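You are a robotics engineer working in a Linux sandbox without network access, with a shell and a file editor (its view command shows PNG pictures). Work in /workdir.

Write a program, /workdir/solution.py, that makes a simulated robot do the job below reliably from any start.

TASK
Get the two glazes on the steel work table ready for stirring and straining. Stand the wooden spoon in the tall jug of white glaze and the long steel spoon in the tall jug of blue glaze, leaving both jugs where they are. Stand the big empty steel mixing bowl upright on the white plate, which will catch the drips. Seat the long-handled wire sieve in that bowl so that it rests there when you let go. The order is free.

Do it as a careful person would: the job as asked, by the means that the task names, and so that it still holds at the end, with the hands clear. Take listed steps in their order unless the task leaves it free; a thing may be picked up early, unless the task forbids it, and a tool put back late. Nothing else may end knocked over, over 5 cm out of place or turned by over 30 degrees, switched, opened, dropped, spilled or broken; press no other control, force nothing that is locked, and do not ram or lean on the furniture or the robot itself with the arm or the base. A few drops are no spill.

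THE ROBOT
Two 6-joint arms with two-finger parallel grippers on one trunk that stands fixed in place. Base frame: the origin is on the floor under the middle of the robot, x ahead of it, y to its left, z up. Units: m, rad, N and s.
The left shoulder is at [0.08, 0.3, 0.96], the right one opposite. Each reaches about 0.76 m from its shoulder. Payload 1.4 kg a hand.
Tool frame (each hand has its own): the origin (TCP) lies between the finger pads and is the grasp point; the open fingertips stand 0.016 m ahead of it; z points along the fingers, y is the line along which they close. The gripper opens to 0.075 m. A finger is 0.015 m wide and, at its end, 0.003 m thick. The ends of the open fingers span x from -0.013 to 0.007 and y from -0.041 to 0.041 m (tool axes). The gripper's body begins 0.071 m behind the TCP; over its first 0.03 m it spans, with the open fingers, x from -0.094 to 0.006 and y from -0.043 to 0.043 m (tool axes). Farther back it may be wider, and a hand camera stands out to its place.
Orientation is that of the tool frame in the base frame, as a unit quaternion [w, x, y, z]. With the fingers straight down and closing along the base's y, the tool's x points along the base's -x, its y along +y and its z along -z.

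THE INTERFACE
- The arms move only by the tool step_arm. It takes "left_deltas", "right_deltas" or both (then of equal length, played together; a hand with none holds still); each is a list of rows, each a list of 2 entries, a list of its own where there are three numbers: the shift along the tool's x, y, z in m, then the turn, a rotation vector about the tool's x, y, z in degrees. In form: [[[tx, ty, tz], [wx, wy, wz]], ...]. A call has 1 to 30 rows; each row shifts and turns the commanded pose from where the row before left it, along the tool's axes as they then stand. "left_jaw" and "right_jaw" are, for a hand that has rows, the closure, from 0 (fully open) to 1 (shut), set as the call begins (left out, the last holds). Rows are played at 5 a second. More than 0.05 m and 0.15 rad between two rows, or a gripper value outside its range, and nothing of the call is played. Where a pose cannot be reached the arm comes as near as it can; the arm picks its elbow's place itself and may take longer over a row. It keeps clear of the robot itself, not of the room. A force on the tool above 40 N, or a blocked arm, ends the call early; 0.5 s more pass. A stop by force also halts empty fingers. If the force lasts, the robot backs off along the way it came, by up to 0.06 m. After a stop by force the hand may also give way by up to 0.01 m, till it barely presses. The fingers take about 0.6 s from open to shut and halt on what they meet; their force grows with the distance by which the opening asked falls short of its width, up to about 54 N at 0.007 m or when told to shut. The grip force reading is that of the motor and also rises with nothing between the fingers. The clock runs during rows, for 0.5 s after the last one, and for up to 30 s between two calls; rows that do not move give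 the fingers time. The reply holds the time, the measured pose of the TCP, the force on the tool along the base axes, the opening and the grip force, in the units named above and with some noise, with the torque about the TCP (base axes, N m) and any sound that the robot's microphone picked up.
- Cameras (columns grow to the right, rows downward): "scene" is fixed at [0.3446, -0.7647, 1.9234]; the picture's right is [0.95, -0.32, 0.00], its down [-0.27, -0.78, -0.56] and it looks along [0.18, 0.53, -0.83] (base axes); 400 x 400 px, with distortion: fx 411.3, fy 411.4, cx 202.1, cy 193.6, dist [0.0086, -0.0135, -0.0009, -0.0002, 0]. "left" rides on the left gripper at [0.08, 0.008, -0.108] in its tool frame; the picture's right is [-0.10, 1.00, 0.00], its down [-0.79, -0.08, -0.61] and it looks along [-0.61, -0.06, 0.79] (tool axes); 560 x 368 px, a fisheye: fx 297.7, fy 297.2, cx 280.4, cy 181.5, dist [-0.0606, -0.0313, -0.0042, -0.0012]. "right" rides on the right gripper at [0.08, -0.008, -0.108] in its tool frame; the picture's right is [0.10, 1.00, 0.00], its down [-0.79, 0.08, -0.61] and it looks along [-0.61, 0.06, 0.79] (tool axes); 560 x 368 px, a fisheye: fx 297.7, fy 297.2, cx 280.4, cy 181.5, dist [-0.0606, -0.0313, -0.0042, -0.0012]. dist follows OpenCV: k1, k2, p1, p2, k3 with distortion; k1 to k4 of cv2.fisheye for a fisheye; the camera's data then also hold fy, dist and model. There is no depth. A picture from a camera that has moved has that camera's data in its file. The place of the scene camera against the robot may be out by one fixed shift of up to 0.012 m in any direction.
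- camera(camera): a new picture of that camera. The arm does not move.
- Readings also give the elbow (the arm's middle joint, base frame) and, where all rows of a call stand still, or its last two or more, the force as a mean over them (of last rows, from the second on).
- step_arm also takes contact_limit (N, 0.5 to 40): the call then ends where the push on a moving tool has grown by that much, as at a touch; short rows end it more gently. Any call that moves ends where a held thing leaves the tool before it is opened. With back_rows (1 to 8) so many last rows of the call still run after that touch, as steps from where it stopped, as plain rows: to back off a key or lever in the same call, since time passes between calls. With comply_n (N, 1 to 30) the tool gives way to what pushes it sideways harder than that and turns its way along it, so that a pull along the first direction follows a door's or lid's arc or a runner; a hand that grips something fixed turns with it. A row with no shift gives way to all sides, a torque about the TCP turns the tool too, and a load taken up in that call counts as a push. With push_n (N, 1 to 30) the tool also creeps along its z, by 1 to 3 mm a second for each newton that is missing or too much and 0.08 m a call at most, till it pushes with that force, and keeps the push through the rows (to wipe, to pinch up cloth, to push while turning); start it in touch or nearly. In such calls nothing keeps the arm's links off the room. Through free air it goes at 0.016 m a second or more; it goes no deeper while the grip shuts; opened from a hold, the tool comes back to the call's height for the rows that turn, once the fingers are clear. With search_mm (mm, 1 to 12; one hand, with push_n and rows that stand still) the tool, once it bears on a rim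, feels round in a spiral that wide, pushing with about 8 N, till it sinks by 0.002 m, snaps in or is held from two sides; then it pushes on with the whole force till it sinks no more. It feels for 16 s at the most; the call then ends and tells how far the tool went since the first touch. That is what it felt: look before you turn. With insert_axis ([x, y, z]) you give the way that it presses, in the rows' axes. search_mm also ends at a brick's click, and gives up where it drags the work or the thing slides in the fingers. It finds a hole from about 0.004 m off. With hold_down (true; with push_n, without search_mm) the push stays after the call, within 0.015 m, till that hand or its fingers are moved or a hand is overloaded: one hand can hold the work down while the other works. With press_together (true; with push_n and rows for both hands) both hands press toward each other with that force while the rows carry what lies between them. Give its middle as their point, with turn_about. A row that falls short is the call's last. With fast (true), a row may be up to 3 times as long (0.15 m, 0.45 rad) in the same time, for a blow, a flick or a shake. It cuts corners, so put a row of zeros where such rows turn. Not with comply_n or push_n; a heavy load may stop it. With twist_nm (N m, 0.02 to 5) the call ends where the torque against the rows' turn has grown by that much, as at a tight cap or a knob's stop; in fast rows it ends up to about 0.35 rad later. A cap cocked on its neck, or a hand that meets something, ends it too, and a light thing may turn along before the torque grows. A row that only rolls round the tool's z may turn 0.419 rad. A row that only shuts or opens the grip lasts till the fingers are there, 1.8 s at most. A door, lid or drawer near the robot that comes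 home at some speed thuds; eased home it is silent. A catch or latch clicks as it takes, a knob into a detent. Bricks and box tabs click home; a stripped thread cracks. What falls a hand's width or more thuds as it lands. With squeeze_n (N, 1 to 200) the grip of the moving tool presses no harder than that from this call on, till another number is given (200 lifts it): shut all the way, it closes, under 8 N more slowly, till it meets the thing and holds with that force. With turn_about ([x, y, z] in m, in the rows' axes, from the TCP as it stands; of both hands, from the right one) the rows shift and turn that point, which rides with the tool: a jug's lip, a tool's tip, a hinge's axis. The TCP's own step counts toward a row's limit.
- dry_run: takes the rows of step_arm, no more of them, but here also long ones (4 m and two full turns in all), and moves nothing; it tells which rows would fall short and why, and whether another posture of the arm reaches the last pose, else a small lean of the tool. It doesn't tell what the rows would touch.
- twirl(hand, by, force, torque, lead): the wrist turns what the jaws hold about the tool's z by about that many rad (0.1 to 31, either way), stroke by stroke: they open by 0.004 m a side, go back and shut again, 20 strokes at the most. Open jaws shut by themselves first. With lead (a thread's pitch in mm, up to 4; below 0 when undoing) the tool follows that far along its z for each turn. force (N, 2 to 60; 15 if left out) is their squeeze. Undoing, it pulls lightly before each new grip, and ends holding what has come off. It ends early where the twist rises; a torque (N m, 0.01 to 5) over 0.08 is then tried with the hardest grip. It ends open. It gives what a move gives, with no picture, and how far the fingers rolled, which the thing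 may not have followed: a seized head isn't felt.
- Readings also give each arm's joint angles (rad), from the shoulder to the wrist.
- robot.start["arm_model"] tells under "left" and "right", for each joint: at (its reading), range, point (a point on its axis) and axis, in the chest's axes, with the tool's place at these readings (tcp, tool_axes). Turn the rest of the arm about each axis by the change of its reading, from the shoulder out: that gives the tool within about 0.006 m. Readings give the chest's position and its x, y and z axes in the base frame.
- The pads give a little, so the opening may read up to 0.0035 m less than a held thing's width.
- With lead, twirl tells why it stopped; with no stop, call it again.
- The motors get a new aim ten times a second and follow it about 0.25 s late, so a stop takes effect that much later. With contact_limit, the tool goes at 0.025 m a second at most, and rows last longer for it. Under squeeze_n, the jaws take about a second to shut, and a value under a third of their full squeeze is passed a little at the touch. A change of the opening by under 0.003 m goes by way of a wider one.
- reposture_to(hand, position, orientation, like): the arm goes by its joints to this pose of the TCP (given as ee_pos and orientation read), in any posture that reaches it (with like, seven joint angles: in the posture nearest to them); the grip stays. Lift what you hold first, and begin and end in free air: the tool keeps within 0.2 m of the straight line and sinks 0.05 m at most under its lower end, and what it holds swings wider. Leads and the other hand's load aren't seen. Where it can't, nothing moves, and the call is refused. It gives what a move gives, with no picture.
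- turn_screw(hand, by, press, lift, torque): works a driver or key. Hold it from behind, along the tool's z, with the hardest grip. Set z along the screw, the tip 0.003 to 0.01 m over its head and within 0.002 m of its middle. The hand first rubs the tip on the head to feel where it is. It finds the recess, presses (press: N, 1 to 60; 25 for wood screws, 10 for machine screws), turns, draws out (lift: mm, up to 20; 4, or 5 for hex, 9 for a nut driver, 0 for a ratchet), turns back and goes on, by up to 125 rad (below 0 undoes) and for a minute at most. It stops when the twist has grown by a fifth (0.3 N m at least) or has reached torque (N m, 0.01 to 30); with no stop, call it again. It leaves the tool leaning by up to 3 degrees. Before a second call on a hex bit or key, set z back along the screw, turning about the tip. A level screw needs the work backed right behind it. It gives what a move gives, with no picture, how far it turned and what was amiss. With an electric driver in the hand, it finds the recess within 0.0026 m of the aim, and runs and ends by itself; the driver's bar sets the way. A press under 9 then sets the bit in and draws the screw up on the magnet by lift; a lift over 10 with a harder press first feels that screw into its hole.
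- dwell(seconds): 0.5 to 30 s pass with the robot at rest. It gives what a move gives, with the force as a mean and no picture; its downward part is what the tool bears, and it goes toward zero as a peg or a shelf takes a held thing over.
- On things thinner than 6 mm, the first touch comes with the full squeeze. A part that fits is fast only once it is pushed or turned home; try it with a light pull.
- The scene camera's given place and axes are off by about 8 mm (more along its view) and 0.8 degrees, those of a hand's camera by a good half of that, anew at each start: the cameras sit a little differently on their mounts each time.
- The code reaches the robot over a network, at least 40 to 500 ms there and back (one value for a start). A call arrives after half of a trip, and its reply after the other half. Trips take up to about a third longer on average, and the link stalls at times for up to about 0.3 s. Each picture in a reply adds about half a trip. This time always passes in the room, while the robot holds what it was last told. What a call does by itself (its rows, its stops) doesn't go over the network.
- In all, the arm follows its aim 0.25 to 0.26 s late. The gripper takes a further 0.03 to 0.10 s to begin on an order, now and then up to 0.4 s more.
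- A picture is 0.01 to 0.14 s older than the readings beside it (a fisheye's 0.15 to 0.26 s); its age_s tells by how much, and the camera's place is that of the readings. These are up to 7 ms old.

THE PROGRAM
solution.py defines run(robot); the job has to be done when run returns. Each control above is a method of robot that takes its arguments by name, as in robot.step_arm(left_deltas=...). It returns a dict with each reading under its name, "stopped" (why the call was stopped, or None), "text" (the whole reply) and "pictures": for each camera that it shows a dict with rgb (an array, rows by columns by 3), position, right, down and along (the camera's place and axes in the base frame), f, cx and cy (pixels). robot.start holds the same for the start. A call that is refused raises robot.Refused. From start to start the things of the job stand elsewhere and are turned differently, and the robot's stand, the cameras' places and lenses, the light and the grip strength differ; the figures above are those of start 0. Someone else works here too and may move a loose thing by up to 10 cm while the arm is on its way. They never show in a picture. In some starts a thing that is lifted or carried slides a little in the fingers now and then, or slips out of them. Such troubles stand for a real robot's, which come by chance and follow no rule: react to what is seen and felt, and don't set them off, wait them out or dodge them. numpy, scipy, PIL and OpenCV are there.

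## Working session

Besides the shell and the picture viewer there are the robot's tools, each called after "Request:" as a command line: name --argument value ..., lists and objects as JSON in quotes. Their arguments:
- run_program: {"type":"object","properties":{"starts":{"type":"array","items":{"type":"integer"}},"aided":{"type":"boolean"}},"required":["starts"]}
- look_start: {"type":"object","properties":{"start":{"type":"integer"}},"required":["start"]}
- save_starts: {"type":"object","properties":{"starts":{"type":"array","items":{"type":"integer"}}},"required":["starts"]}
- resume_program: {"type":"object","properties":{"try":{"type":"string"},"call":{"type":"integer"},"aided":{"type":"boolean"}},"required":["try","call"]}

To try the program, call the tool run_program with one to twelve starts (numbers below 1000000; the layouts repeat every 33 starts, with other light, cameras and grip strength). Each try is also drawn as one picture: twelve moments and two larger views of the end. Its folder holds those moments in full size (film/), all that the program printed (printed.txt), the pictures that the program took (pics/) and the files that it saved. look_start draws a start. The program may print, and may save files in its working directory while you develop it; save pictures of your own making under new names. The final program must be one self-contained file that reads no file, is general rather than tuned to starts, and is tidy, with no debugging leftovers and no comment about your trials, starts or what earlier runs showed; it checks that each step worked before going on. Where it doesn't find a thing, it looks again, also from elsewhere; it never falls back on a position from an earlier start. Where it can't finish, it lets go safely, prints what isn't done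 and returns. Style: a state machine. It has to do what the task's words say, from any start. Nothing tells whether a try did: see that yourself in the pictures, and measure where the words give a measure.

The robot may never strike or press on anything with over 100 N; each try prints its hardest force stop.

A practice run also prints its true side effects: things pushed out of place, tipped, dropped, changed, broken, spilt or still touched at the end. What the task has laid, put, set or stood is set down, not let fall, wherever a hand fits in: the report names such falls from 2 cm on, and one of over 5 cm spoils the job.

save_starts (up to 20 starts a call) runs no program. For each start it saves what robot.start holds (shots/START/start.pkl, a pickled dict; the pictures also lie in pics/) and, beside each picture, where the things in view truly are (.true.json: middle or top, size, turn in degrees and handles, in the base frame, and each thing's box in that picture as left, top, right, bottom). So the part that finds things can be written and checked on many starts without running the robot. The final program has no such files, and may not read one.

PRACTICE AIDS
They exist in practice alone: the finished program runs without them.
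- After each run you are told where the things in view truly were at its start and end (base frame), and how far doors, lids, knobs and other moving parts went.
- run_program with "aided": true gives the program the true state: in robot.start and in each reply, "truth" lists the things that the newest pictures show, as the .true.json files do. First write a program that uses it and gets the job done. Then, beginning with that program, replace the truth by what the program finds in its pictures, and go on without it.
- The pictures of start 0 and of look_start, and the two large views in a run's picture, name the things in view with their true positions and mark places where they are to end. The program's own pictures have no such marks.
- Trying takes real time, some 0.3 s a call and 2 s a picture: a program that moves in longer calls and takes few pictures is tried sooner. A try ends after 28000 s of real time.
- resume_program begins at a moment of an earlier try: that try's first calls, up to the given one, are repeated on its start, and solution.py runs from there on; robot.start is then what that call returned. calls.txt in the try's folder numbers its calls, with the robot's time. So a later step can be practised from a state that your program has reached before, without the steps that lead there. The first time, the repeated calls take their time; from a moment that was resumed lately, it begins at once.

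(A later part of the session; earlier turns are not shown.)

View /tmp/m.png

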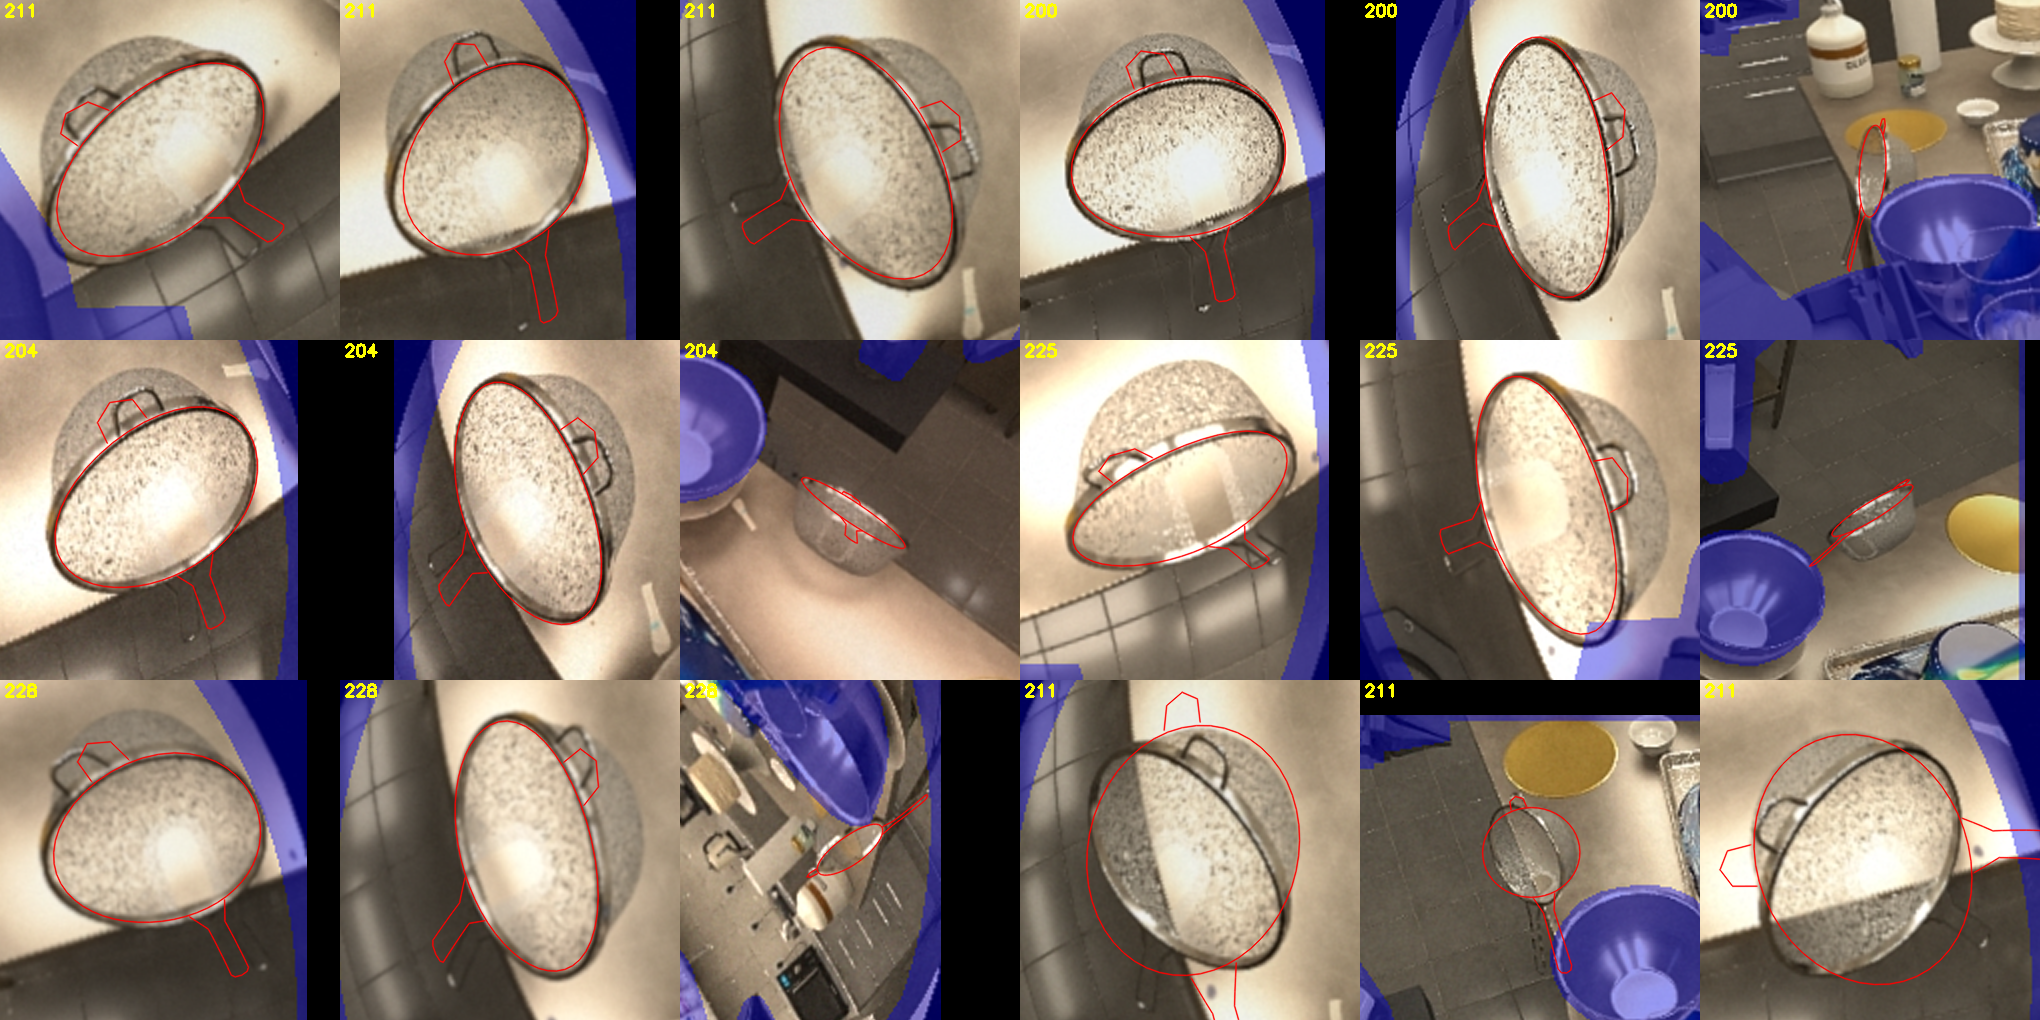

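```bash
cd /workdir/dev; ls; wc -l core.py shapes.py vis.py outl.py eyes.py arm.py plan.py job.py dbg.py drop.py only_sieve.py; cat mkd.sh; cat core.py shapes.py
```

```text
a.py
a1.py
a2.py
aid.py
arm.py
arm0.py
b.py
b_re.py
b_seat.py
b_stand.py
b_tg.py
ba.py
ba2.py
bak13
bak14
bak17
bak18
bak19
c.py
cam.py
common.py
core.py
d.py
dbg.py
drop.py
dv.py
e.py
e1.py
e2.py
e3.py
e4.py
e5.py
ed.py
eyes.py
f.py
f2.py
free0.pkl
free4.pkl
g.pkl
g.py
g2.py
g3.py
g4.py
h.py
h1.py
h2.py
h3.py
h4.py
h5.py
h6.py
i.py
j.py
job.py
k.py
kin.py
l.py
l2.sh
l3.sh
lg.sh
lib.py
lib0.py
m.png
m0.png
m1.png
m2.png
m3.png
mk.sh
mkd.sh
mm.py
mont.py
only_sieve.py
outl.py
p1.py
p10.py
p2.py
p3.py
p4.py
p5.py
p6.py
p7.py
p8.py
p9.py
plan.py
probe_dry.py
pv.py
r1.py
r2.py
s1.py
shapes.py
t.py
t1.py
t10.py
t2.py
t3.py
t3b.py
t4.py
t5.py
t6.py
t7.py
t8.py
t9.py
v1.py
v2.py
v3.py
v4.py
v5.py
v6.py
v7.py
vis.py
vis0.py
  155 core.py
  148 shapes.py
  160 vis.py
  159 outl.py
  176 eyes.py
  149 arm.py
  230 plan.py
  315 job.py
   96 dbg.py
   15 drop.py
    3 only_sieve.py
 1606 total
#!/bin/bash
cd /workdir/dev; ./mk.sh core.py shapes.py vis.py outl.py eyes.py arm.py plan.py job.py "$@"
import collections
import copy
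import dataclasses
import enum
import itertools

import cv2
import numpy as np
from scipy.spatial.transform import Rotation

UP = np.array([0.0, 0.0, 1.0])
TABLE = 0.90
OPEN = 0.075
HOVER = 0.12
SKIM = 0.025


def rot(vector):
    return Rotation.from_rotvec(np.reshape(vector, (-1, 3))).as_matrix().reshape(*np.shape(vector), 3)


def rotvec(matrix):
    return Rotation.from_matrix(matrix).as_rotvec()


def unit(v):
    return v / (np.linalg.norm(v, axis=-1, keepdims=True) + 1e-12)


def dot(a, b):
    return np.sum(a * b, axis=-1)


def heading(angle):
    angle = np.asarray(angle, float)
    return np.stack([np.cos(angle), np.sin(angle), np.zeros_like(angle)], -1)


def bearing(v):
    return np.arctan2(v[..., 1], v[..., 0])


def pose(position, axes):
    position, axes = np.asarray(position, float), np.asarray(axes, float)
    out = np.zeros(np.broadcast_shapes(position.shape[:-1], axes.shape[:-2]) + (4, 4))
    out[..., :3, :3], out[..., :3, 3], out[..., 3, 3] = axes, position, 1.0
    return out


def apply(frame, points):
    return points @ np.swapaxes(frame[..., :3, :3], -1, -2) + frame[..., None, :3, 3]


def shifted(frame, by):
    out = np.array(frame)
    out[..., :3, 3] += by
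    return out


def blend(a, b, t):
    turn = rotvec(a[:3, :3].T @ b[:3, :3])
    return pose(a[:3, 3] + np.outer(t, b[:3, 3] - a[:3, 3]), a[:3, :3] @ rot(np.outer(t, turn)))


def camera_pose(picture):
    axes = np.column_stack([picture["right"], picture["down"], picture["along"]])
    return pose(picture["position"], rot(rotvec(axes)))


class Kinematics:
    """A posture is (azimuth, lean, bend, wrist, swing, roll), shoulder to hand."""

    def __init__(self, start, hand):
        model, used = start["arm_model"][hand], [0, 1, 3, 4, 5, 6]
        points = np.array(model["point"])[used] + start["chest position"]
        axes = np.array(model["axis"])[used]
        self.home = pose(np.add(model["tcp"], start["chest position"]),
                         rot(rotvec(np.transpose(model["tool_axes"]))))
        along = np.linalg.lstsq(np.column_stack([axes[4], -axes[5]]), points[5] - points[4], rcond=None)[0]
        centre = points[4] + along[0] * axes[4]
        self.base = np.array([points[0, 0], points[0, 1], points[1, 2]])
        self.links = np.linalg.norm(np.diff([self.base, *points[1:4], centre], axis=0), axis=1)
        self.reach = self.home[:3, :3].T @ (self.home[:3, 3] - centre)
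        side = np.sign(axes[0, 2])
        signs = np.array([side, 1, 1, 1, -side, side])
        ends = (np.array(model["range"])[used].T - np.array(model["at"])[used]) * signs
        self.low, self.high = np.sort(ends, axis=0) + self.inverse(self.home)[0]

    @staticmethod
    def tool_axes(azimuth, pitch, swing, roll):
        out, pitch, swing, roll = heading(azimuth), *(np.asarray(a)[..., None] for a in (pitch, swing, roll))
        z = np.cos(swing) * (np.sin(pitch) * out - np.cos(pitch) * UP) + np.sin(swing) * np.cross(UP, out)
        x0 = -np.cos(pitch) * out - np.sin(pitch) * UP
        x = np.cos(roll) * x0 + np.sin(roll) * np.cross(z, x0)
        return np.stack([x, np.cross(z, x), z], -1)

    def joints(self, q):
        """Shoulder, elbow, wrist and the point where the hand swings."""
        out = heading(q[..., 0])[..., None, :]
        angles = np.cumsum(q[..., 1:4], -1)[..., None]
        steps = self.links[1:, None] * (np.sin(angles) * out + np.cos(angles) * UP)
        return self.base + np.cumsum(np.concatenate([self.links[0] * out, steps], -2), -2)

    def forward(self, q):
        axes = self.tool_axes(q[..., 0], np.pi - q[..., 1:4].sum(-1), q[..., 4], q[..., 5])
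        return pose(self.joints(q)[..., 3, :] + axes @ self.reach, axes)

    def inverse(self, frame):
        """The posture for a pose, and the reach that is left over (m)."""
        offset, upper, fore, short = self.links
        centre = frame[..., :3, 3] - frame[..., :3, :3] @ self.reach - self.base
        azimuth = bearing(centre)
        out, x, z = heading(azimuth), frame[..., :3, 0], frame[..., :3, 2]
        pitch = np.arctan2(dot(z, out), -z[..., 2])
        swing = np.arcsin(np.clip(dot(z, np.cross(UP, out)), -1, 1))
        ahead = dot(centre, out) - offset - short * np.sin(pitch)
        above = centre[..., 2] + short * np.cos(pitch)
        span = np.hypot(ahead, above)
        bend = np.arccos(np.clip((span ** 2 - upper ** 2 - fore ** 2) / (2 * upper * fore), -1, 1))
        lean = np.arctan2(ahead, above) - np.arctan2(fore * np.sin(bend), upper + fore * np.cos(bend))
        x0 = -np.cos(pitch)[..., None] * out - np.sin(pitch)[..., None] * UP
        roll = np.arctan2(dot(np.cross(x0, x), z), dot(x0, x))
        q = np.stack([azimuth, lean, bend, np.pi - pitch - lean - bend, swing, roll], -1)
        return q, upper + fore - span

    def aim(self, azimuth, radius, height, pitch, swing, roll):
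        """The pose with the TCP at this place round the base; angles in degrees."""
        azimuth, *angles = np.radians([azimuth, pitch, swing, roll])
        aside = (self.tool_axes(0.0, *angles) @ self.reach)[1]
        place = self.base * [1, 1, 0] + radius * heading(azimuth) + height * UP
        return pose(place, self.tool_axes(azimuth - np.arcsin(aside / radius), *angles))


def maximise(score, start, spread, rounds=8, count=120):
    """Cross-entropy search; score takes many parameter rows at once."""
    random = np.random.default_rng(0)
    mean, cover = np.array(start, float), np.diag(np.square(spread))
    for _ in range(rounds):
        rows = np.vstack([mean, random.multivariate_normal(mean, cover, count)])
        best = rows[np.argsort(-score(rows))[:count // 6]]
        cover = 0.75 * (best - mean).T @ (best - mean) / len(best) + 0.15 * cover
        mean = best.mean(0)
    return mean


def grid(*values):
    return [a.ravel() for a in np.meshgrid(*values, indexing="ij")]


def turned(axis, degrees):
    return pose(np.zeros(3), rot(np.radians(degrees)[..., None] * np.eye(3)[axis]))


def moved(x, y, z):
    return pose(np.stack(np.broadcast_arrays(x, y, z), -1), np.eye(3))


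def box_corners(xs, ys, zs):
    return np.array(list(itertools.product(xs, ys, zs)), float)


def chain(points):
    points = np.asarray(points, float)
    return np.stack([points[:-1], points[1:]], 1)


def ring(radius, height, count=48):
    return chain(radius * heading(np.linspace(0, 2 * np.pi, count + 1)) + height * UP)


def balls_along(a, b, radius, gap=0.02):
    count = int(np.linalg.norm(np.subtract(b, a)) / gap) + 2
    return np.linspace(np.append(a, radius), np.append(b, radius), count)


def signed_corner(a, b):
    return np.hypot(np.maximum(a, 0), np.maximum(b, 0)) + np.minimum(np.maximum(a, b), 0)


class Shape:
    """A round wall (radius, height pairs) and rods (end, end, radius), standing at the origin."""

    def __init__(self, wall=(), rods=()):
        self.wall, self.rods = np.reshape(wall, (-1, 2)), rods
        rings = [np.insert(ring(r, z, int(r / 0.006) + 1)[:, 0], 3, 0.0, 1) for r, z in wall]
        self.balls = np.vstack(rings + [balls_along(*rod) for rod in rods])
        self.radius = (np.linalg.norm(self.balls[:, :2], axis=1) + self.balls[:, 3]).max()
        self.top = (self.balls[:, 2] + self.balls[:, 3]).max()

    def distance(self, points, hollow):
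        out = np.ones(len(points))
        if len(self.wall):
            beside = np.hypot(points[:, 0], points[:, 1]) - np.interp(points[:, 2], *self.wall.T[::-1])
            out = signed_corner(abs(beside) if hollow else beside, points[:, 2] - self.wall[-1, 1])
        for a, b, radius in self.rods:
            way, offset = np.subtract(b, a), points - a
            along = np.clip(offset @ way / (way @ way), 0, 1)
            out = np.minimum(out, np.linalg.norm(offset - along[:, None] * way, axis=1) - radius)
        return out


def spoon_shape(length, width):
    end = length / 2
    head = [((end - 0.06, y, 0.01), (end - 0.025, y, 0.01), 0.01) for y in (0.01 - width / 2, width / 2 - 0.01)]
    return Shape(rods=[((0.006 - end, 0, 0.008), (end - 0.006, 0, 0.008), 0.006)] + head)


def jug_shape(radius):
    handle = [((-0.096, 0, 0.05), (-0.096, 0, 0.178), 0.01), ((-0.096, 0, 0.178), (-0.07, 0, 0.183), 0.008)]
    return Shape([(radius - 0.01, 0.0), (radius, 0.203)], handle + [((0.066, 0, 0.18), (0.076, 0, 0.198), 0.005)])


BOWL, PLATE, SIEVE = "mixing bowl", "plate", "sieve"
WOODEN, STEEL, WHITE, BLUE = "wooden spoon", "steel spoon", "white jug", "blue jug"
TARGET = {BOWL: PLATE, WOODEN: WHITE, STEEL: BLUE, SIEVE: BOWL}
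LENGTH = {WOODEN: 0.299, STEEL: 0.268}
SHAPES = {
    BOWL: Shape([(0.058, 0.0), (0.097, 0.04), (0.117, 0.085), (0.127, 0.125)]),
    PLATE: Shape([(0.07, 0.0), (0.128, 0.026)]),
    SIEVE: Shape([(0.035, 0.0), (0.072, 0.035), (0.087, 0.085)],
                 [((0.085, y, 0.072), (0.232, y, 0.056), 0.003) for y in (-0.011, 0.011)]
                 + [((-0.108, -0.012, 0.091), (-0.108, 0.012, 0.091), 0.004)]),
    WOODEN: spoon_shape(LENGTH[WOODEN], 0.048),
    STEEL: spoon_shape(LENGTH[STEEL], 0.057),
    WHITE: jug_shape(0.068),
    BLUE: jug_shape(0.065),
}
SIEVE_RIM = moved(0, 0, 0.079) @ turned(1, 5.7)
SEAT = moved(0.045, 0, 0.017) @ turned(1, -23.0)
BOTTLE = Shape([(0.021, 0.0), (0.021, 0.085), (0.014, 0.1), (0.014, 0.116)])


def hand_balls(opening):
    """Balls (x, y, z, radius) that make up the hand, in the tool frame."""
    finger = []
    for z in (0.014, 0.0, -0.015, -0.03, -0.045, -0.06):
        radius = 0.002 + 0.13 * (0.014 - z)
        y, back = opening / 2 + radius, -0.013 - 0.93 * (0.016 - z)
        finger.append(balls_along((0.007 - radius, y, z), (back + radius, y, z), radius, 0.025))
    finger = np.vstack(finger)
    corners = box_corners((-0.089, 0.001), (-0.038, 0.038), (-0.076,))[[0, 1, 3, 2, 0]]
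    body = [balls_along(a, b, 0.005, 0.025)[1:] for a, b in chain(corners)]
    rear = np.insert(box_corners((-0.069, -0.019), (-0.02, 0.02), (-0.096,)), 3, 0.025, 1)
    wrist = balls_along((-0.044, 0, -0.13), (-0.044, 0, -0.19), 0.036, 0.04)
    camera = [*balls_along((0.02, 0, -0.12), (0.06, 0, -0.12), 0.008, 0.025), (0.088, 0, -0.12, 0.023)]
    return np.vstack([finger, finger * [1, -1, 1, 1], *body, rear, wrist, camera])


HAND_BODY = hand_balls(OPEN)[hand_balls(OPEN)[:, 2] < -0.07]


class Room:
    """What is known to stand on the table, and how far points keep clear of it."""

    CLUTTER = 0.15

    def __init__(self):
        self.things, self.doubtful, self.bottles, self.cleared = {}, set(), [], []

    def place(self, name, frame):
        self.things[name] = frame
        self.doubtful.discard(name)
        if frame[2, 2] > 0.99 and not any(n == name and np.linalg.norm(at - frame[:2, 3]) < 0.03 for n, at in self.cleared):
            self.cleared.append((name, frame[:2, 3]))

    def resting(self, name, frame):
        """The frame, raised if this is the bowl and it stands on the plate."""
        on_plate = name == BOWL and PLATE in self.things and np.linalg.norm((frame - self.things[PLATE])[:2, 3]) < 0.1
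        return shifted(frame, 0.005 * on_plate * UP)

    def settled(self, name):
        """Whether this thing was last seen where the task wants it."""
        if name in self.doubtful or name not in self.things or TARGET[name] not in self.things:
            return False
        frame, target = self.things[name], self.things[TARGET[name]]
        point, within = {BOWL: (0.0, 0.025), SIEVE: (0.06 * UP, 0.05)}.get(name, ((0.05, 0, 0), 0.065))
        off = apply(frame, np.zeros((1, 3)) + point)[0] - target[:3, 3]
        upright = frame[2, 0] < -0.7 if name in LENGTH else frame[2, 2] > (0.99 if name == BOWL else 0.8)
        return upright and np.linalg.norm(off[:2]) < within

    def front(self):
        """How near to the robot the table surely reaches."""
        return min((self.things[jug][0, 3] for jug in (WHITE, BLUE) if jug in self.things), default=0.0) - 0.04

    def clearance(self, points, radii, skip=(), hollow=()):
        """Points are (..., n, 3). Things farther than 0.06 m don't count."""
        flat, radii = points.reshape(-1, 3), np.broadcast_to(radii, points.shape[:-1]).ravel()
        out = np.full(len(flat), 0.06)
        solids = [(SHAPES[n], frame, n in hollow) for n, frame in self.things.items() if n not in skip]
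        for shape, frame, empty in solids + [(BOTTLE, frame, False) for frame in self.bottles]:
            balls, near = apply(frame, shape.balls[:, :3]), np.arange(len(flat))
            for axis in (2, 1, 0):
                low, high = balls[:, axis].min(), balls[:, axis].max()
                near = near[abs(flat[near, axis] - (low + high) / 2) < (high - low) / 2 + 0.07 + radii[near]]
            local = (flat[near] - frame[:3, 3]) @ frame[:3, :3]
            out[near] = np.minimum(out[near], shape.distance(local, empty) - radii[near])
        low = flat[:, 2] - radii - TABLE
        near = np.flatnonzero(low < self.CLUTTER + 0.06)
        back = max([self.things[jug][0, 3] + 0.12 for jug in (WHITE, BLUE) if jug in self.things], default=0.0)
        free = np.max([back - flat[near, 0]] + [SHAPES[name].radius + 0.025 - np.linalg.norm(flat[near, :2] - at, axis=1)
                                                for name, at in self.cleared], axis=0)
        out[near] = np.minimum(out[near], signed_corner(free - radii[near] + 0.02, low[near] - self.CLUTTER))
        return out.reshape(points.shape[:-1])
```

```bash
cd /workdir/dev; cat vis.py outl.py
```

```text
def hand_parts(opening):
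    """Corners of the convex parts of the gripper, in the tool frame."""
    half = opening / 2
    finger = np.vstack([box_corners((-0.006, 0.007), (half, half + 0.003), (0.016,)),
                        box_corners((-0.060, 0.007), (half, half + 0.024), (-0.055,)),
                        box_corners((-0.094, 0.007), (half, half + 0.024), (-0.075,))])
    return [finger, finger * [1, -1, 1], box_corners((-0.094, 0.006), (-0.043, 0.043), (-0.105, -0.068))]


EDGE, WARM, BUSY = 0, 2, 3


def cue_field(rgb, free):
    """Per pixel: the edge's direction (as a doubled angle), warmth of colour, fine detail, and whether it counts."""
    smooth = cv2.GaussianBlur(rgb.astype(np.float32), (0, 0), 0.9)
    sharp = smooth - cv2.GaussianBlur(smooth, (0, 0), 5.0)
    gx, gy = (cv2.Sobel(sharp, cv2.CV_32F, *d, scale=1 / 8) for d in ((1, 0), (0, 1)))
    xx, yy, xy = (gx * gx).mean(2), (gy * gy).mean(2), (gx * gy).mean(2)
    contrast = cv2.GaussianBlur(xx + yy, (0, 0), 2.5) + 2.0
    light = np.log(smooth + 20)
    detail = light.mean(2) - cv2.GaussianBlur(light.mean(2), (0, 0), 2.0)
    detail = np.sqrt(cv2.GaussianBlur(detail * detail, (0, 0), 1.5))
    return np.dstack([(yy - xx) / contrast, -2 * xy / contrast, 2.5 * (light[..., 0] - light[..., 2]),
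                      2.5 * detail / (detail + 0.04), np.ones_like(xx)]) * free[..., None]


CELLS = np.dstack([*np.meshgrid(np.arange(0.2, 0.95, 0.002), np.arange(-0.9, 0.9, 0.002)), np.full((900, 375), TABLE)])


class View:
    """One picture, with the lens and the camera's pose."""

    def __init__(self, picture):
        self.rgb, self.frame = np.asarray(picture["rgb"]), camera_pose(picture)
        self.focal = np.array([picture["f"], picture.get("fy", picture["f"])])
        self.centre = np.array([picture["cx"], picture["cy"]])
        self.dist = np.array(picture.get("dist", np.zeros(5)), float)
        self.fisheye = picture.get("model") == "fisheye"
        self.free = np.zeros(self.rgb.shape[:2], np.uint8)
        self.free[3:-3, 3:-3] = 1
        if self.fisheye:
            rows, columns = np.indices(self.free.shape)
            self.free[np.hypot(columns - self.centre[0], rows - self.centre[1]) > 0.92 * self.focal[0]] = 0
        self.fields = {}

    def lens(self, local):
        x, y, z, k = local[..., 0], local[..., 1], local[..., 2], self.dist
        if self.fisheye:
            radius = np.hypot(x, y) + 1e-9
            angle = np.arctan2(radius, z)
            scale = angle * self.squeeze(angle) / radius
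            flat = np.stack([x * scale, y * scale], -1)
        else:
            x, y = x / np.maximum(z, 1e-3), y / np.maximum(z, 1e-3)
            r2 = np.minimum(x * x + y * y, 1.5)
            scale = 1 + r2 * (k[0] + r2 * (k[1] + r2 * k[4]))
            flat = np.stack([x * scale + 2 * k[2] * x * y + k[3] * (r2 + 2 * x * x),
                             y * scale + 2 * k[3] * x * y + k[2] * (r2 + 2 * y * y)], -1)
        return flat * self.focal + self.centre

    def squeeze(self, angle):
        a2, k = np.minimum(angle, 1.15) ** 2, self.dist
        return 1 + a2 * (k[0] + a2 * (k[1] + a2 * (k[2] + a2 * k[3])))

    def project(self, points):
        return self.lens((points - self.frame[:3, 3]) @ self.frame[:3, :3])

    def rays(self, pixels):
        """Unit rays of a fisheye's pixels, in the camera's axes."""
        flat = (np.asarray(pixels, float) - self.centre) / self.focal
        radius = np.linalg.norm(flat, axis=-1, keepdims=True) + 1e-9
        angle = radius
        for _ in range(15):
            angle = radius / self.squeeze(angle)
        return np.concatenate([flat * np.sin(angle) / radius, np.cos(angle)], -1)

    def without(self, parts, margin=2):
        """The view less what these convex parts hide."""
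        hidden, view = np.zeros_like(self.free), copy.copy(self)
        for corners in parts:
            if (corners.mean(0) - self.frame[:3, 3]) @ self.frame[:3, 2] > 0:
                if len(corners) < 30:
                    corners = np.vstack([(corners[:, None] * t + corners * (1 - t)).reshape(-1, 3) for t in (0.25, 0.5)])
                cv2.fillConvexPoly(hidden, cv2.convexHull(np.int32(np.clip(self.project(corners), -3000, 3000))), 1)
        view.free, view.fields = self.free & ~cv2.dilate(hidden, np.ones((2 * margin + 1,) * 2, np.uint8)), {}
        return view

    def shows(self, points):
        """The share of these points that is in view."""
        return self.sample(self.free, self.project(points)).mean()

    def sample(self, image, pixels):
        flat = np.clip(pixels, -50, 3000).astype(np.float32).reshape(-1, pixels.shape[-2], 2)
        return cv2.remap(image, flat, None, cv2.INTER_LINEAR).reshape(*pixels.shape[:-1], -1)

    def support(self, probes, frames, blur):
        """For each frame and probe: how well the picture bears the probe out, and how far it is in view."""
        if blur not in self.fields:
            self.fields[blur] = cv2.GaussianBlur(cue_field(self.rgb, self.free), (0, 0), blur)
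        local, cue = np.linalg.inv(self.frame) @ frames, probes[:, 7]
        first, last = apply(local, probes[:, :3]), apply(local, probes[:, 3:6])
        a, b = self.lens(first), self.lens(last)
        dx, dy = np.moveaxis(unit(b - a), -1, 0)
        side = np.stack([-dy, dx], -1) * (2 * self.focal[0] * probes[:, 6] / np.linalg.norm(first + last, axis=-1))[..., None]
        edge = (cue == EDGE)[:, None]
        one = self.sample(self.fields[blur], np.where(edge, (a + b) / 2 + side, a))
        two = self.sample(self.fields[blur], np.where(edge, (a + b) / 2 - side, b))
        both, step = (one + two) / 2, one * two[..., 4:] - two * one[..., 4:]
        weight = np.minimum(np.linalg.norm(b - a, axis=-1) / 3, 1)
        agree = np.select([cue == EDGE, cue == WARM], [both[..., 0] * (dx * dx - dy * dy) + both[..., 1] * 2 * dx * dy,
                                                      np.tanh(step[..., WARM])], step[..., BUSY])
        return agree * weight, np.where(cue == EDGE, both[..., 4], one[..., 4] * two[..., 4]) * weight

    def from_above(self, height):
        """The cues over the table's top, as if all in the picture lay at this height."""
        if ("above", height) not in self.fields:
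            pixels = self.project(CELLS + height * UP)
            free = self.sample(self.free, pixels)[..., 0] & (np.linalg.norm(np.gradient(pixels, axis=0), axis=-1) > 0.4)
            field = cue_field(self.sample(cv2.GaussianBlur(self.rgb, (0, 0), 0.6), pixels), free)
            self.fields["above", height] = cv2.GaussianBlur(field, (0, 0), 1.8)[::2, ::2].copy()
        return self.fields["above", height]


def feature_matches(views):
    """Rays to the same features in pairs of views: (view a, view b, ray a, ray b)."""
    sift, found = cv2.SIFT_create(contrastThreshold=0.015), []
    for view in views:
        points, codes = sift.detectAndCompute(cv2.cvtColor(view.rgb, cv2.COLOR_RGB2GRAY), view.free)
        found.append((view.rays([p.pt for p in points]), np.sqrt(codes / codes.sum(1, keepdims=True))))
    out = []
    for a, b in itertools.combinations(range(len(views)), 2):
        (rays_a, codes_a), (rays_b, codes_b) = found[a], found[b]
        gap = 1 - codes_a @ codes_b.T
        best, two = gap.argmin(1), np.partition(gap, 1, axis=1)
        good = (two[:, 0] < 0.64 * two[:, 1]) & (gap.argmin(0)[best] == np.arange(len(best)))
        out += [(a, b, rays_a[i], rays_b[best[i]]) for i in np.flatnonzero(good)]
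    return [np.array(column) for column in zip(*out)]


def epipolar_errors(frames, matches):
    """By what angle the two rays of each match miss one another."""
    a, b, rays_a, rays_b = matches
    rays_a = np.einsum("nij,nj->ni", frames[a, :3, :3], rays_a)
    rays_b = np.einsum("nij,nj->ni", frames[b, :3, :3], rays_b)
    base = unit(frames[b, :3, 3] - frames[a, :3, 3])
    across_a, across_b = np.cross(base, rays_a), np.cross(base, rays_b)
    return dot(across_a, rays_b) / np.sqrt(dot(across_a, across_a) + dot(across_b, across_b) + 1e-4)


def robust_fit(errors, start, spread, scales):
    """Gauss-Newton with a prior round zero and outliers weighted down."""
    x = np.array(start, float)
    for scale in np.repeat(scales, 3):
        now = errors(x)
        weight = 1 / (1 + (now / scale) ** 2) / scale
        slope = np.array([(errors(x + 1e-3 * step) - now) / 1e-3 for step in np.diag(spread)]).T * weight[:, None]
        x -= spread * np.linalg.solve(slope.T @ slope + np.eye(len(x)), slope.T @ (now * weight) + x / spread)
    return x


def wires(segments, radius=0.0, gap=0.012):
    """Probes (end, end, radius, cue) for edges along these segments, or on both sides of a wire of this radius."""
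    pieces = np.vstack([chain(np.linspace(a, b, int(np.linalg.norm(b - a) / gap) + 2)) for a, b in segments])
    return np.column_stack([pieces.reshape(-1, 6), np.tile([radius, EDGE], (len(pieces), 1))])


def steps(cue, more, less):
    """Probes for pairs of points, of which the first shows more of the cue."""
    return np.column_stack([more, less, np.tile([0.0, cue], (len(more), 1))])


def oval(centre, length, width, height):
    return ring(1.0, 0.0, 20)[[*range(9), *range(11, 20)]] * [length, width, 0] + [centre, 0, height]


def mirrored(points):
    return np.vstack([chain(points), chain(points) * [1, -1, 1]])


def spoon_looks(cue, edges, end, centre, length, width):
    axis = np.linspace((end + 0.006, 0, 0.005), (centre - length - 0.02, 0, 0.012), 14)
    head = oval(centre, 0.62 * length, 0.62 * width, 0.012)[:, 0]
    round_head = oval(centre, length + 0.018, width + 0.018, 0.005)[:, 0]
    return [edges, wires(oval(centre, length, width, 0.012), 0.0, 0.02), steps(cue, head, round_head),
            steps(cue, axis, axis + [0, 0.025, 0]), steps(cue, axis, axis - [0, 0.025, 0]),
            steps(cue, axis[[0, 0, 1, 1]], axis[[0, 1, 0, 1]] - [0.035, 0, 0])]


def sieve_looks():
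    handle = mirrored([(0.085, 0.019, 0), (0.116, 0.0095, 0), (0.221, 0.012, 0), (0.229, 0.0085, 0), (0.232, 0, 0)])
    ear = mirrored([(-0.086, 0.014, 0), (-0.103, 0.012, 0), (-0.11, 0, 0)])
    parts = [*np.split(wires(ring(0.085, 0.0), 0.002), 2), np.vstack([wires(handle, 0.0018), wires(ear, 0.0015, 0.02)])]
    for part in parts:
        part[:, [2, 5]] = 0.079 - 0.1 * part[:, [0, 3]]
    return parts


def jug_looks(radius, height, surface, level):
    return [*np.split(wires(ring(radius, height), 0.001), 2), *np.split(wires(ring(surface, level, 32), 0.0, 0.02), 2)]


class Looks:
    """Parts, each made of probes, by which a thing is known in pictures."""

    def __init__(self, parts):
        self.probes = np.vstack(parts)
        self.parts = np.repeat(np.eye(len(parts)), [len(part) for part in parts], 0)

    def evidence(self, views, frames, blur):
        """For each frame and part: how much speaks for it, and how much of it is in view."""
        points = apply(frames[::len(frames) // 8 + 1], self.probes[::3, :3])
        return sum((np.array(view.support(self.probes, frames, blur)) @ self.parts for view in views if view.shows(points)),
                   np.zeros((2, len(frames), self.parts.shape[1])))

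    def match(self, views, frames, blur):
        agree, seen = self.evidence(views, frames, blur).sum(-1)
        return agree / (seen + 0.3 * len(self.probes))

    def belief(self, views, frames):
        """High only where all the parts show: about 0.5 and more for the thing itself."""
        agree, seen = self.evidence(views, frames, 1.5)
        return np.exp(np.log(np.maximum(agree / (seen + 0.6 * self.parts.sum(0)), 0) + 0.03).mean(-1))

    def plausibility(self, views, frame):
        """Like the belief, but parts that are out of view don't count against the frame."""
        agree, seen = self.evidence(views, frame[None], 1.5)[:, 0]
        weight = seen / (seen + 0.3 * self.parts.sum(0))
        return np.exp(weight @ np.log(np.maximum(agree / (seen + 1e-3), 0) + 0.03) / max(weight.sum(), 2.0))

    def refine(self, views, place, spread, blurs=(4.0, 1.5, 1.5)):
        """The best of the frames place(row), for rows of about this spread round zero."""
        row, spread = np.zeros(len(spread)), np.array(spread, float)
        views = [view for view in views if view.shows(apply(place(row[None]), self.probes[:, :3])) > 0.05]
        for step, blur in enumerate(blurs if views else ()):
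            row = maximise(lambda rows: self.match(views, place(rows), blur) - 0.01 * ((rows / spread) ** 2).sum(1),
                           row, spread / 2.5 ** step, 3, 12 * len(spread) + 18)
        return place(row[None])[0]

    def best_fit(self, views, frames, vary, spread, favour=1.0):
        """Refines each of the frames. Returns the best one and the belief in it; the first counts favour times."""
        frames = np.array([self.refine(views, vary(frame), spread) for frame in frames])
        beliefs = self.belief(views, frames)
        best = 0 if favour * beliefs[0] >= beliefs.max() else beliefs.argmax()
        return frames[best], beliefs[best]

    def best_few(self, views, frames, count=3):
        """The frames that match best, no two of them much alike."""
        scores, points, few = self.match(views, frames, 2.5), apply(frames, self.probes[::5, :3]), []
        for _ in range(count):
            few.append(scores.argmax())
            scores[np.linalg.norm(points - points[few[-1]], axis=-1).max(1) < 0.02] = -np.inf
        return frames[few]

    def likely_places(self, views, yaws, count, allowed):
        """Frames on the table where the upper probes agree best with the views."""
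        top = self.probes[self.probes[:, 2] > self.probes[:, 2].max() - 0.04]
        field = np.sum([view.from_above(round(top[:, 2].mean(), 2)) for view in views], 0)
        seen = field[..., 4:]
        field = np.dstack([field[..., :2] / np.sqrt(2 * seen + 2), field[..., 2:4] / (seen + 1e-3)])
        cells, cue, scores = CELLS[::2, ::2], np.int32(top[:, 7]), []
        for yaw in yaws:
            a, b = (apply(turned(2, yaw), ends) / 0.004 + 60 for ends in (top[:, :3], top[:, 3:6]))
            across = 2 * bearing(b - a)
            side = np.cross(unit(b - a), UP) * top[:, 6:7] / 0.004
            kernel = np.zeros((121, 121, 4), np.float32)
            for place, channel, weight in [((a + b) / 2 + sign * side, channel, 0.5 * (cue == EDGE) * wave(across))
                                           for sign in (1, -1) for channel, wave in enumerate((np.cos, np.sin))] + [
                                               (a, cue, 1.0 * (cue != EDGE)), (b, cue, -1.0 * (cue != EDGE))]:
                np.add.at(kernel, (np.int32(place[:, 1] + 0.5), np.int32(place[:, 0] + 0.5), channel), weight)
            scores.append(sum(cv2.filter2D(field[..., i], -1, kernel[..., i]) for i in {0, 1, *cue}))
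        scores, places = np.where(allowed(cells) & (seen[..., 0] > 0.5), scores, -np.inf), []
        for _ in range(count):
            turn, row, column = np.unravel_index(scores.argmax(), scores.shape)
            places.append(pose(cells[row, column], np.eye(3)) @ turned(2, yaws[turn]))
            alike = np.cos(np.radians(np.subtract(yaws, yaws[turn]))) > 0.9
            scores[alike, max(row - 10, 0):row + 11, max(column - 10, 0):column + 11] = -np.inf
        return places


def on_table(frame):
    return lambda rows: moved(rows[:, 0], rows[:, 1], 0) @ frame @ turned(2, rows[:, 2])


def nudged(pivot):
    """Shifts (m) and turns (degrees) a frame along and about the pivot's axes."""
    return lambda frame: lambda rows: pivot @ pose(rows[:, :3], rot(np.radians(rows[:, 3:]))) @ np.linalg.inv(pivot) @ frame


STEEL_HANDLE = [(-0.133, 0.002, 0.002), (-0.127, 0.008, 0.002), (-0.08, 0.008, 0.008), (0.05, 0.004, 0.018)]
LOOKS = {
    BOWL: Looks([*np.split(wires(ring(0.1243, 0.122, 72), 0.0025), 4), wires(ring(0.057, 0.005, 16), 0.0, 0.03)]),
    PLATE: Looks([*np.split(wires(ring(0.1275, 0.025, 72)), 4), steps(BUSY, ring(0.1275, 0.025, 16)[:, 0], ring(0.05, 0.005, 16)[:, 0])]),
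    BLUE: Looks(jug_looks(0.0644, 0.2, 0.056, 0.063) + np.split(steps(WARM, ring(0.12, 0.0, 12)[:, 0], ring(0.035, 0.063, 12)[:, 0]), 2)),
    WHITE: Looks(jug_looks(0.067, 0.204, 0.0615, 0.04)),
    SIEVE: Looks(sieve_looks()),
    WOODEN: Looks(spoon_looks(WARM, wires(chain([(-0.148, 0, 0.006), (0.064, 0, 0.008)]), 0.0055, 0.008), -0.149, 0.107, 0.044, 0.024)),
    STEEL: Looks(spoon_looks(BUSY, wires(mirrored(STEEL_HANDLE)), -0.134, 0.094, 0.04, 0.028)),
}
JUG_HANDLE = Looks([wires(chain([(-0.095, 0, 0.06), (-0.095, 0, 0.165)]), 0.006),
                    wires(chain([(-0.07, 0, 0.187), (-0.093, 0, 0.187)]), 0.002, 0.005),
                    wires(mirrored([(0.08, 0, 0.201), (0.056, 0.034, 0.201)]), 0.001, 0.005)])
BOTTLE_LOOKS = Looks([*np.split(wires(ring(0.014, 0.116, 16)), 2), wires(chain([(0, 0, 0.01), (0, 0, 0.08)]), 0.021),
                      wires(chain([(0, 0, 0.1), (0, 0, 0.116)]), 0.014, 0.005)])


def handle_parts(name, count):
    """The edges of a spoon's handle in so many lengths, from its end."""
    probes = LOOKS[name].probes[LOOKS[name].parts[:, 0] > 0]
    return np.array_split(probes[np.argsort(probes[:, 0])], count)


HELD_LOOKS = {**LOOKS, STEEL: Looks([*handle_parts(STEEL, 2), wires(oval(0.094, 0.04, 0.028, 0.012))])}
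NECK = np.array([(0.068, -0.008, 0.008), (0.068, 0.008, 0.008), (0.062, 0, 0.01), (0.072, 0, 0.006)] * 2)
STANDING_LOOKS = {
    WOODEN: Looks(handle_parts(WOODEN, 4)[:3]),
    STEEL: Looks([*handle_parts(STEEL, 4)[:3], steps(BUSY, NECK, NECK + np.repeat([0.03 * UP, -0.03 * UP], 4, 0))]),
}
```

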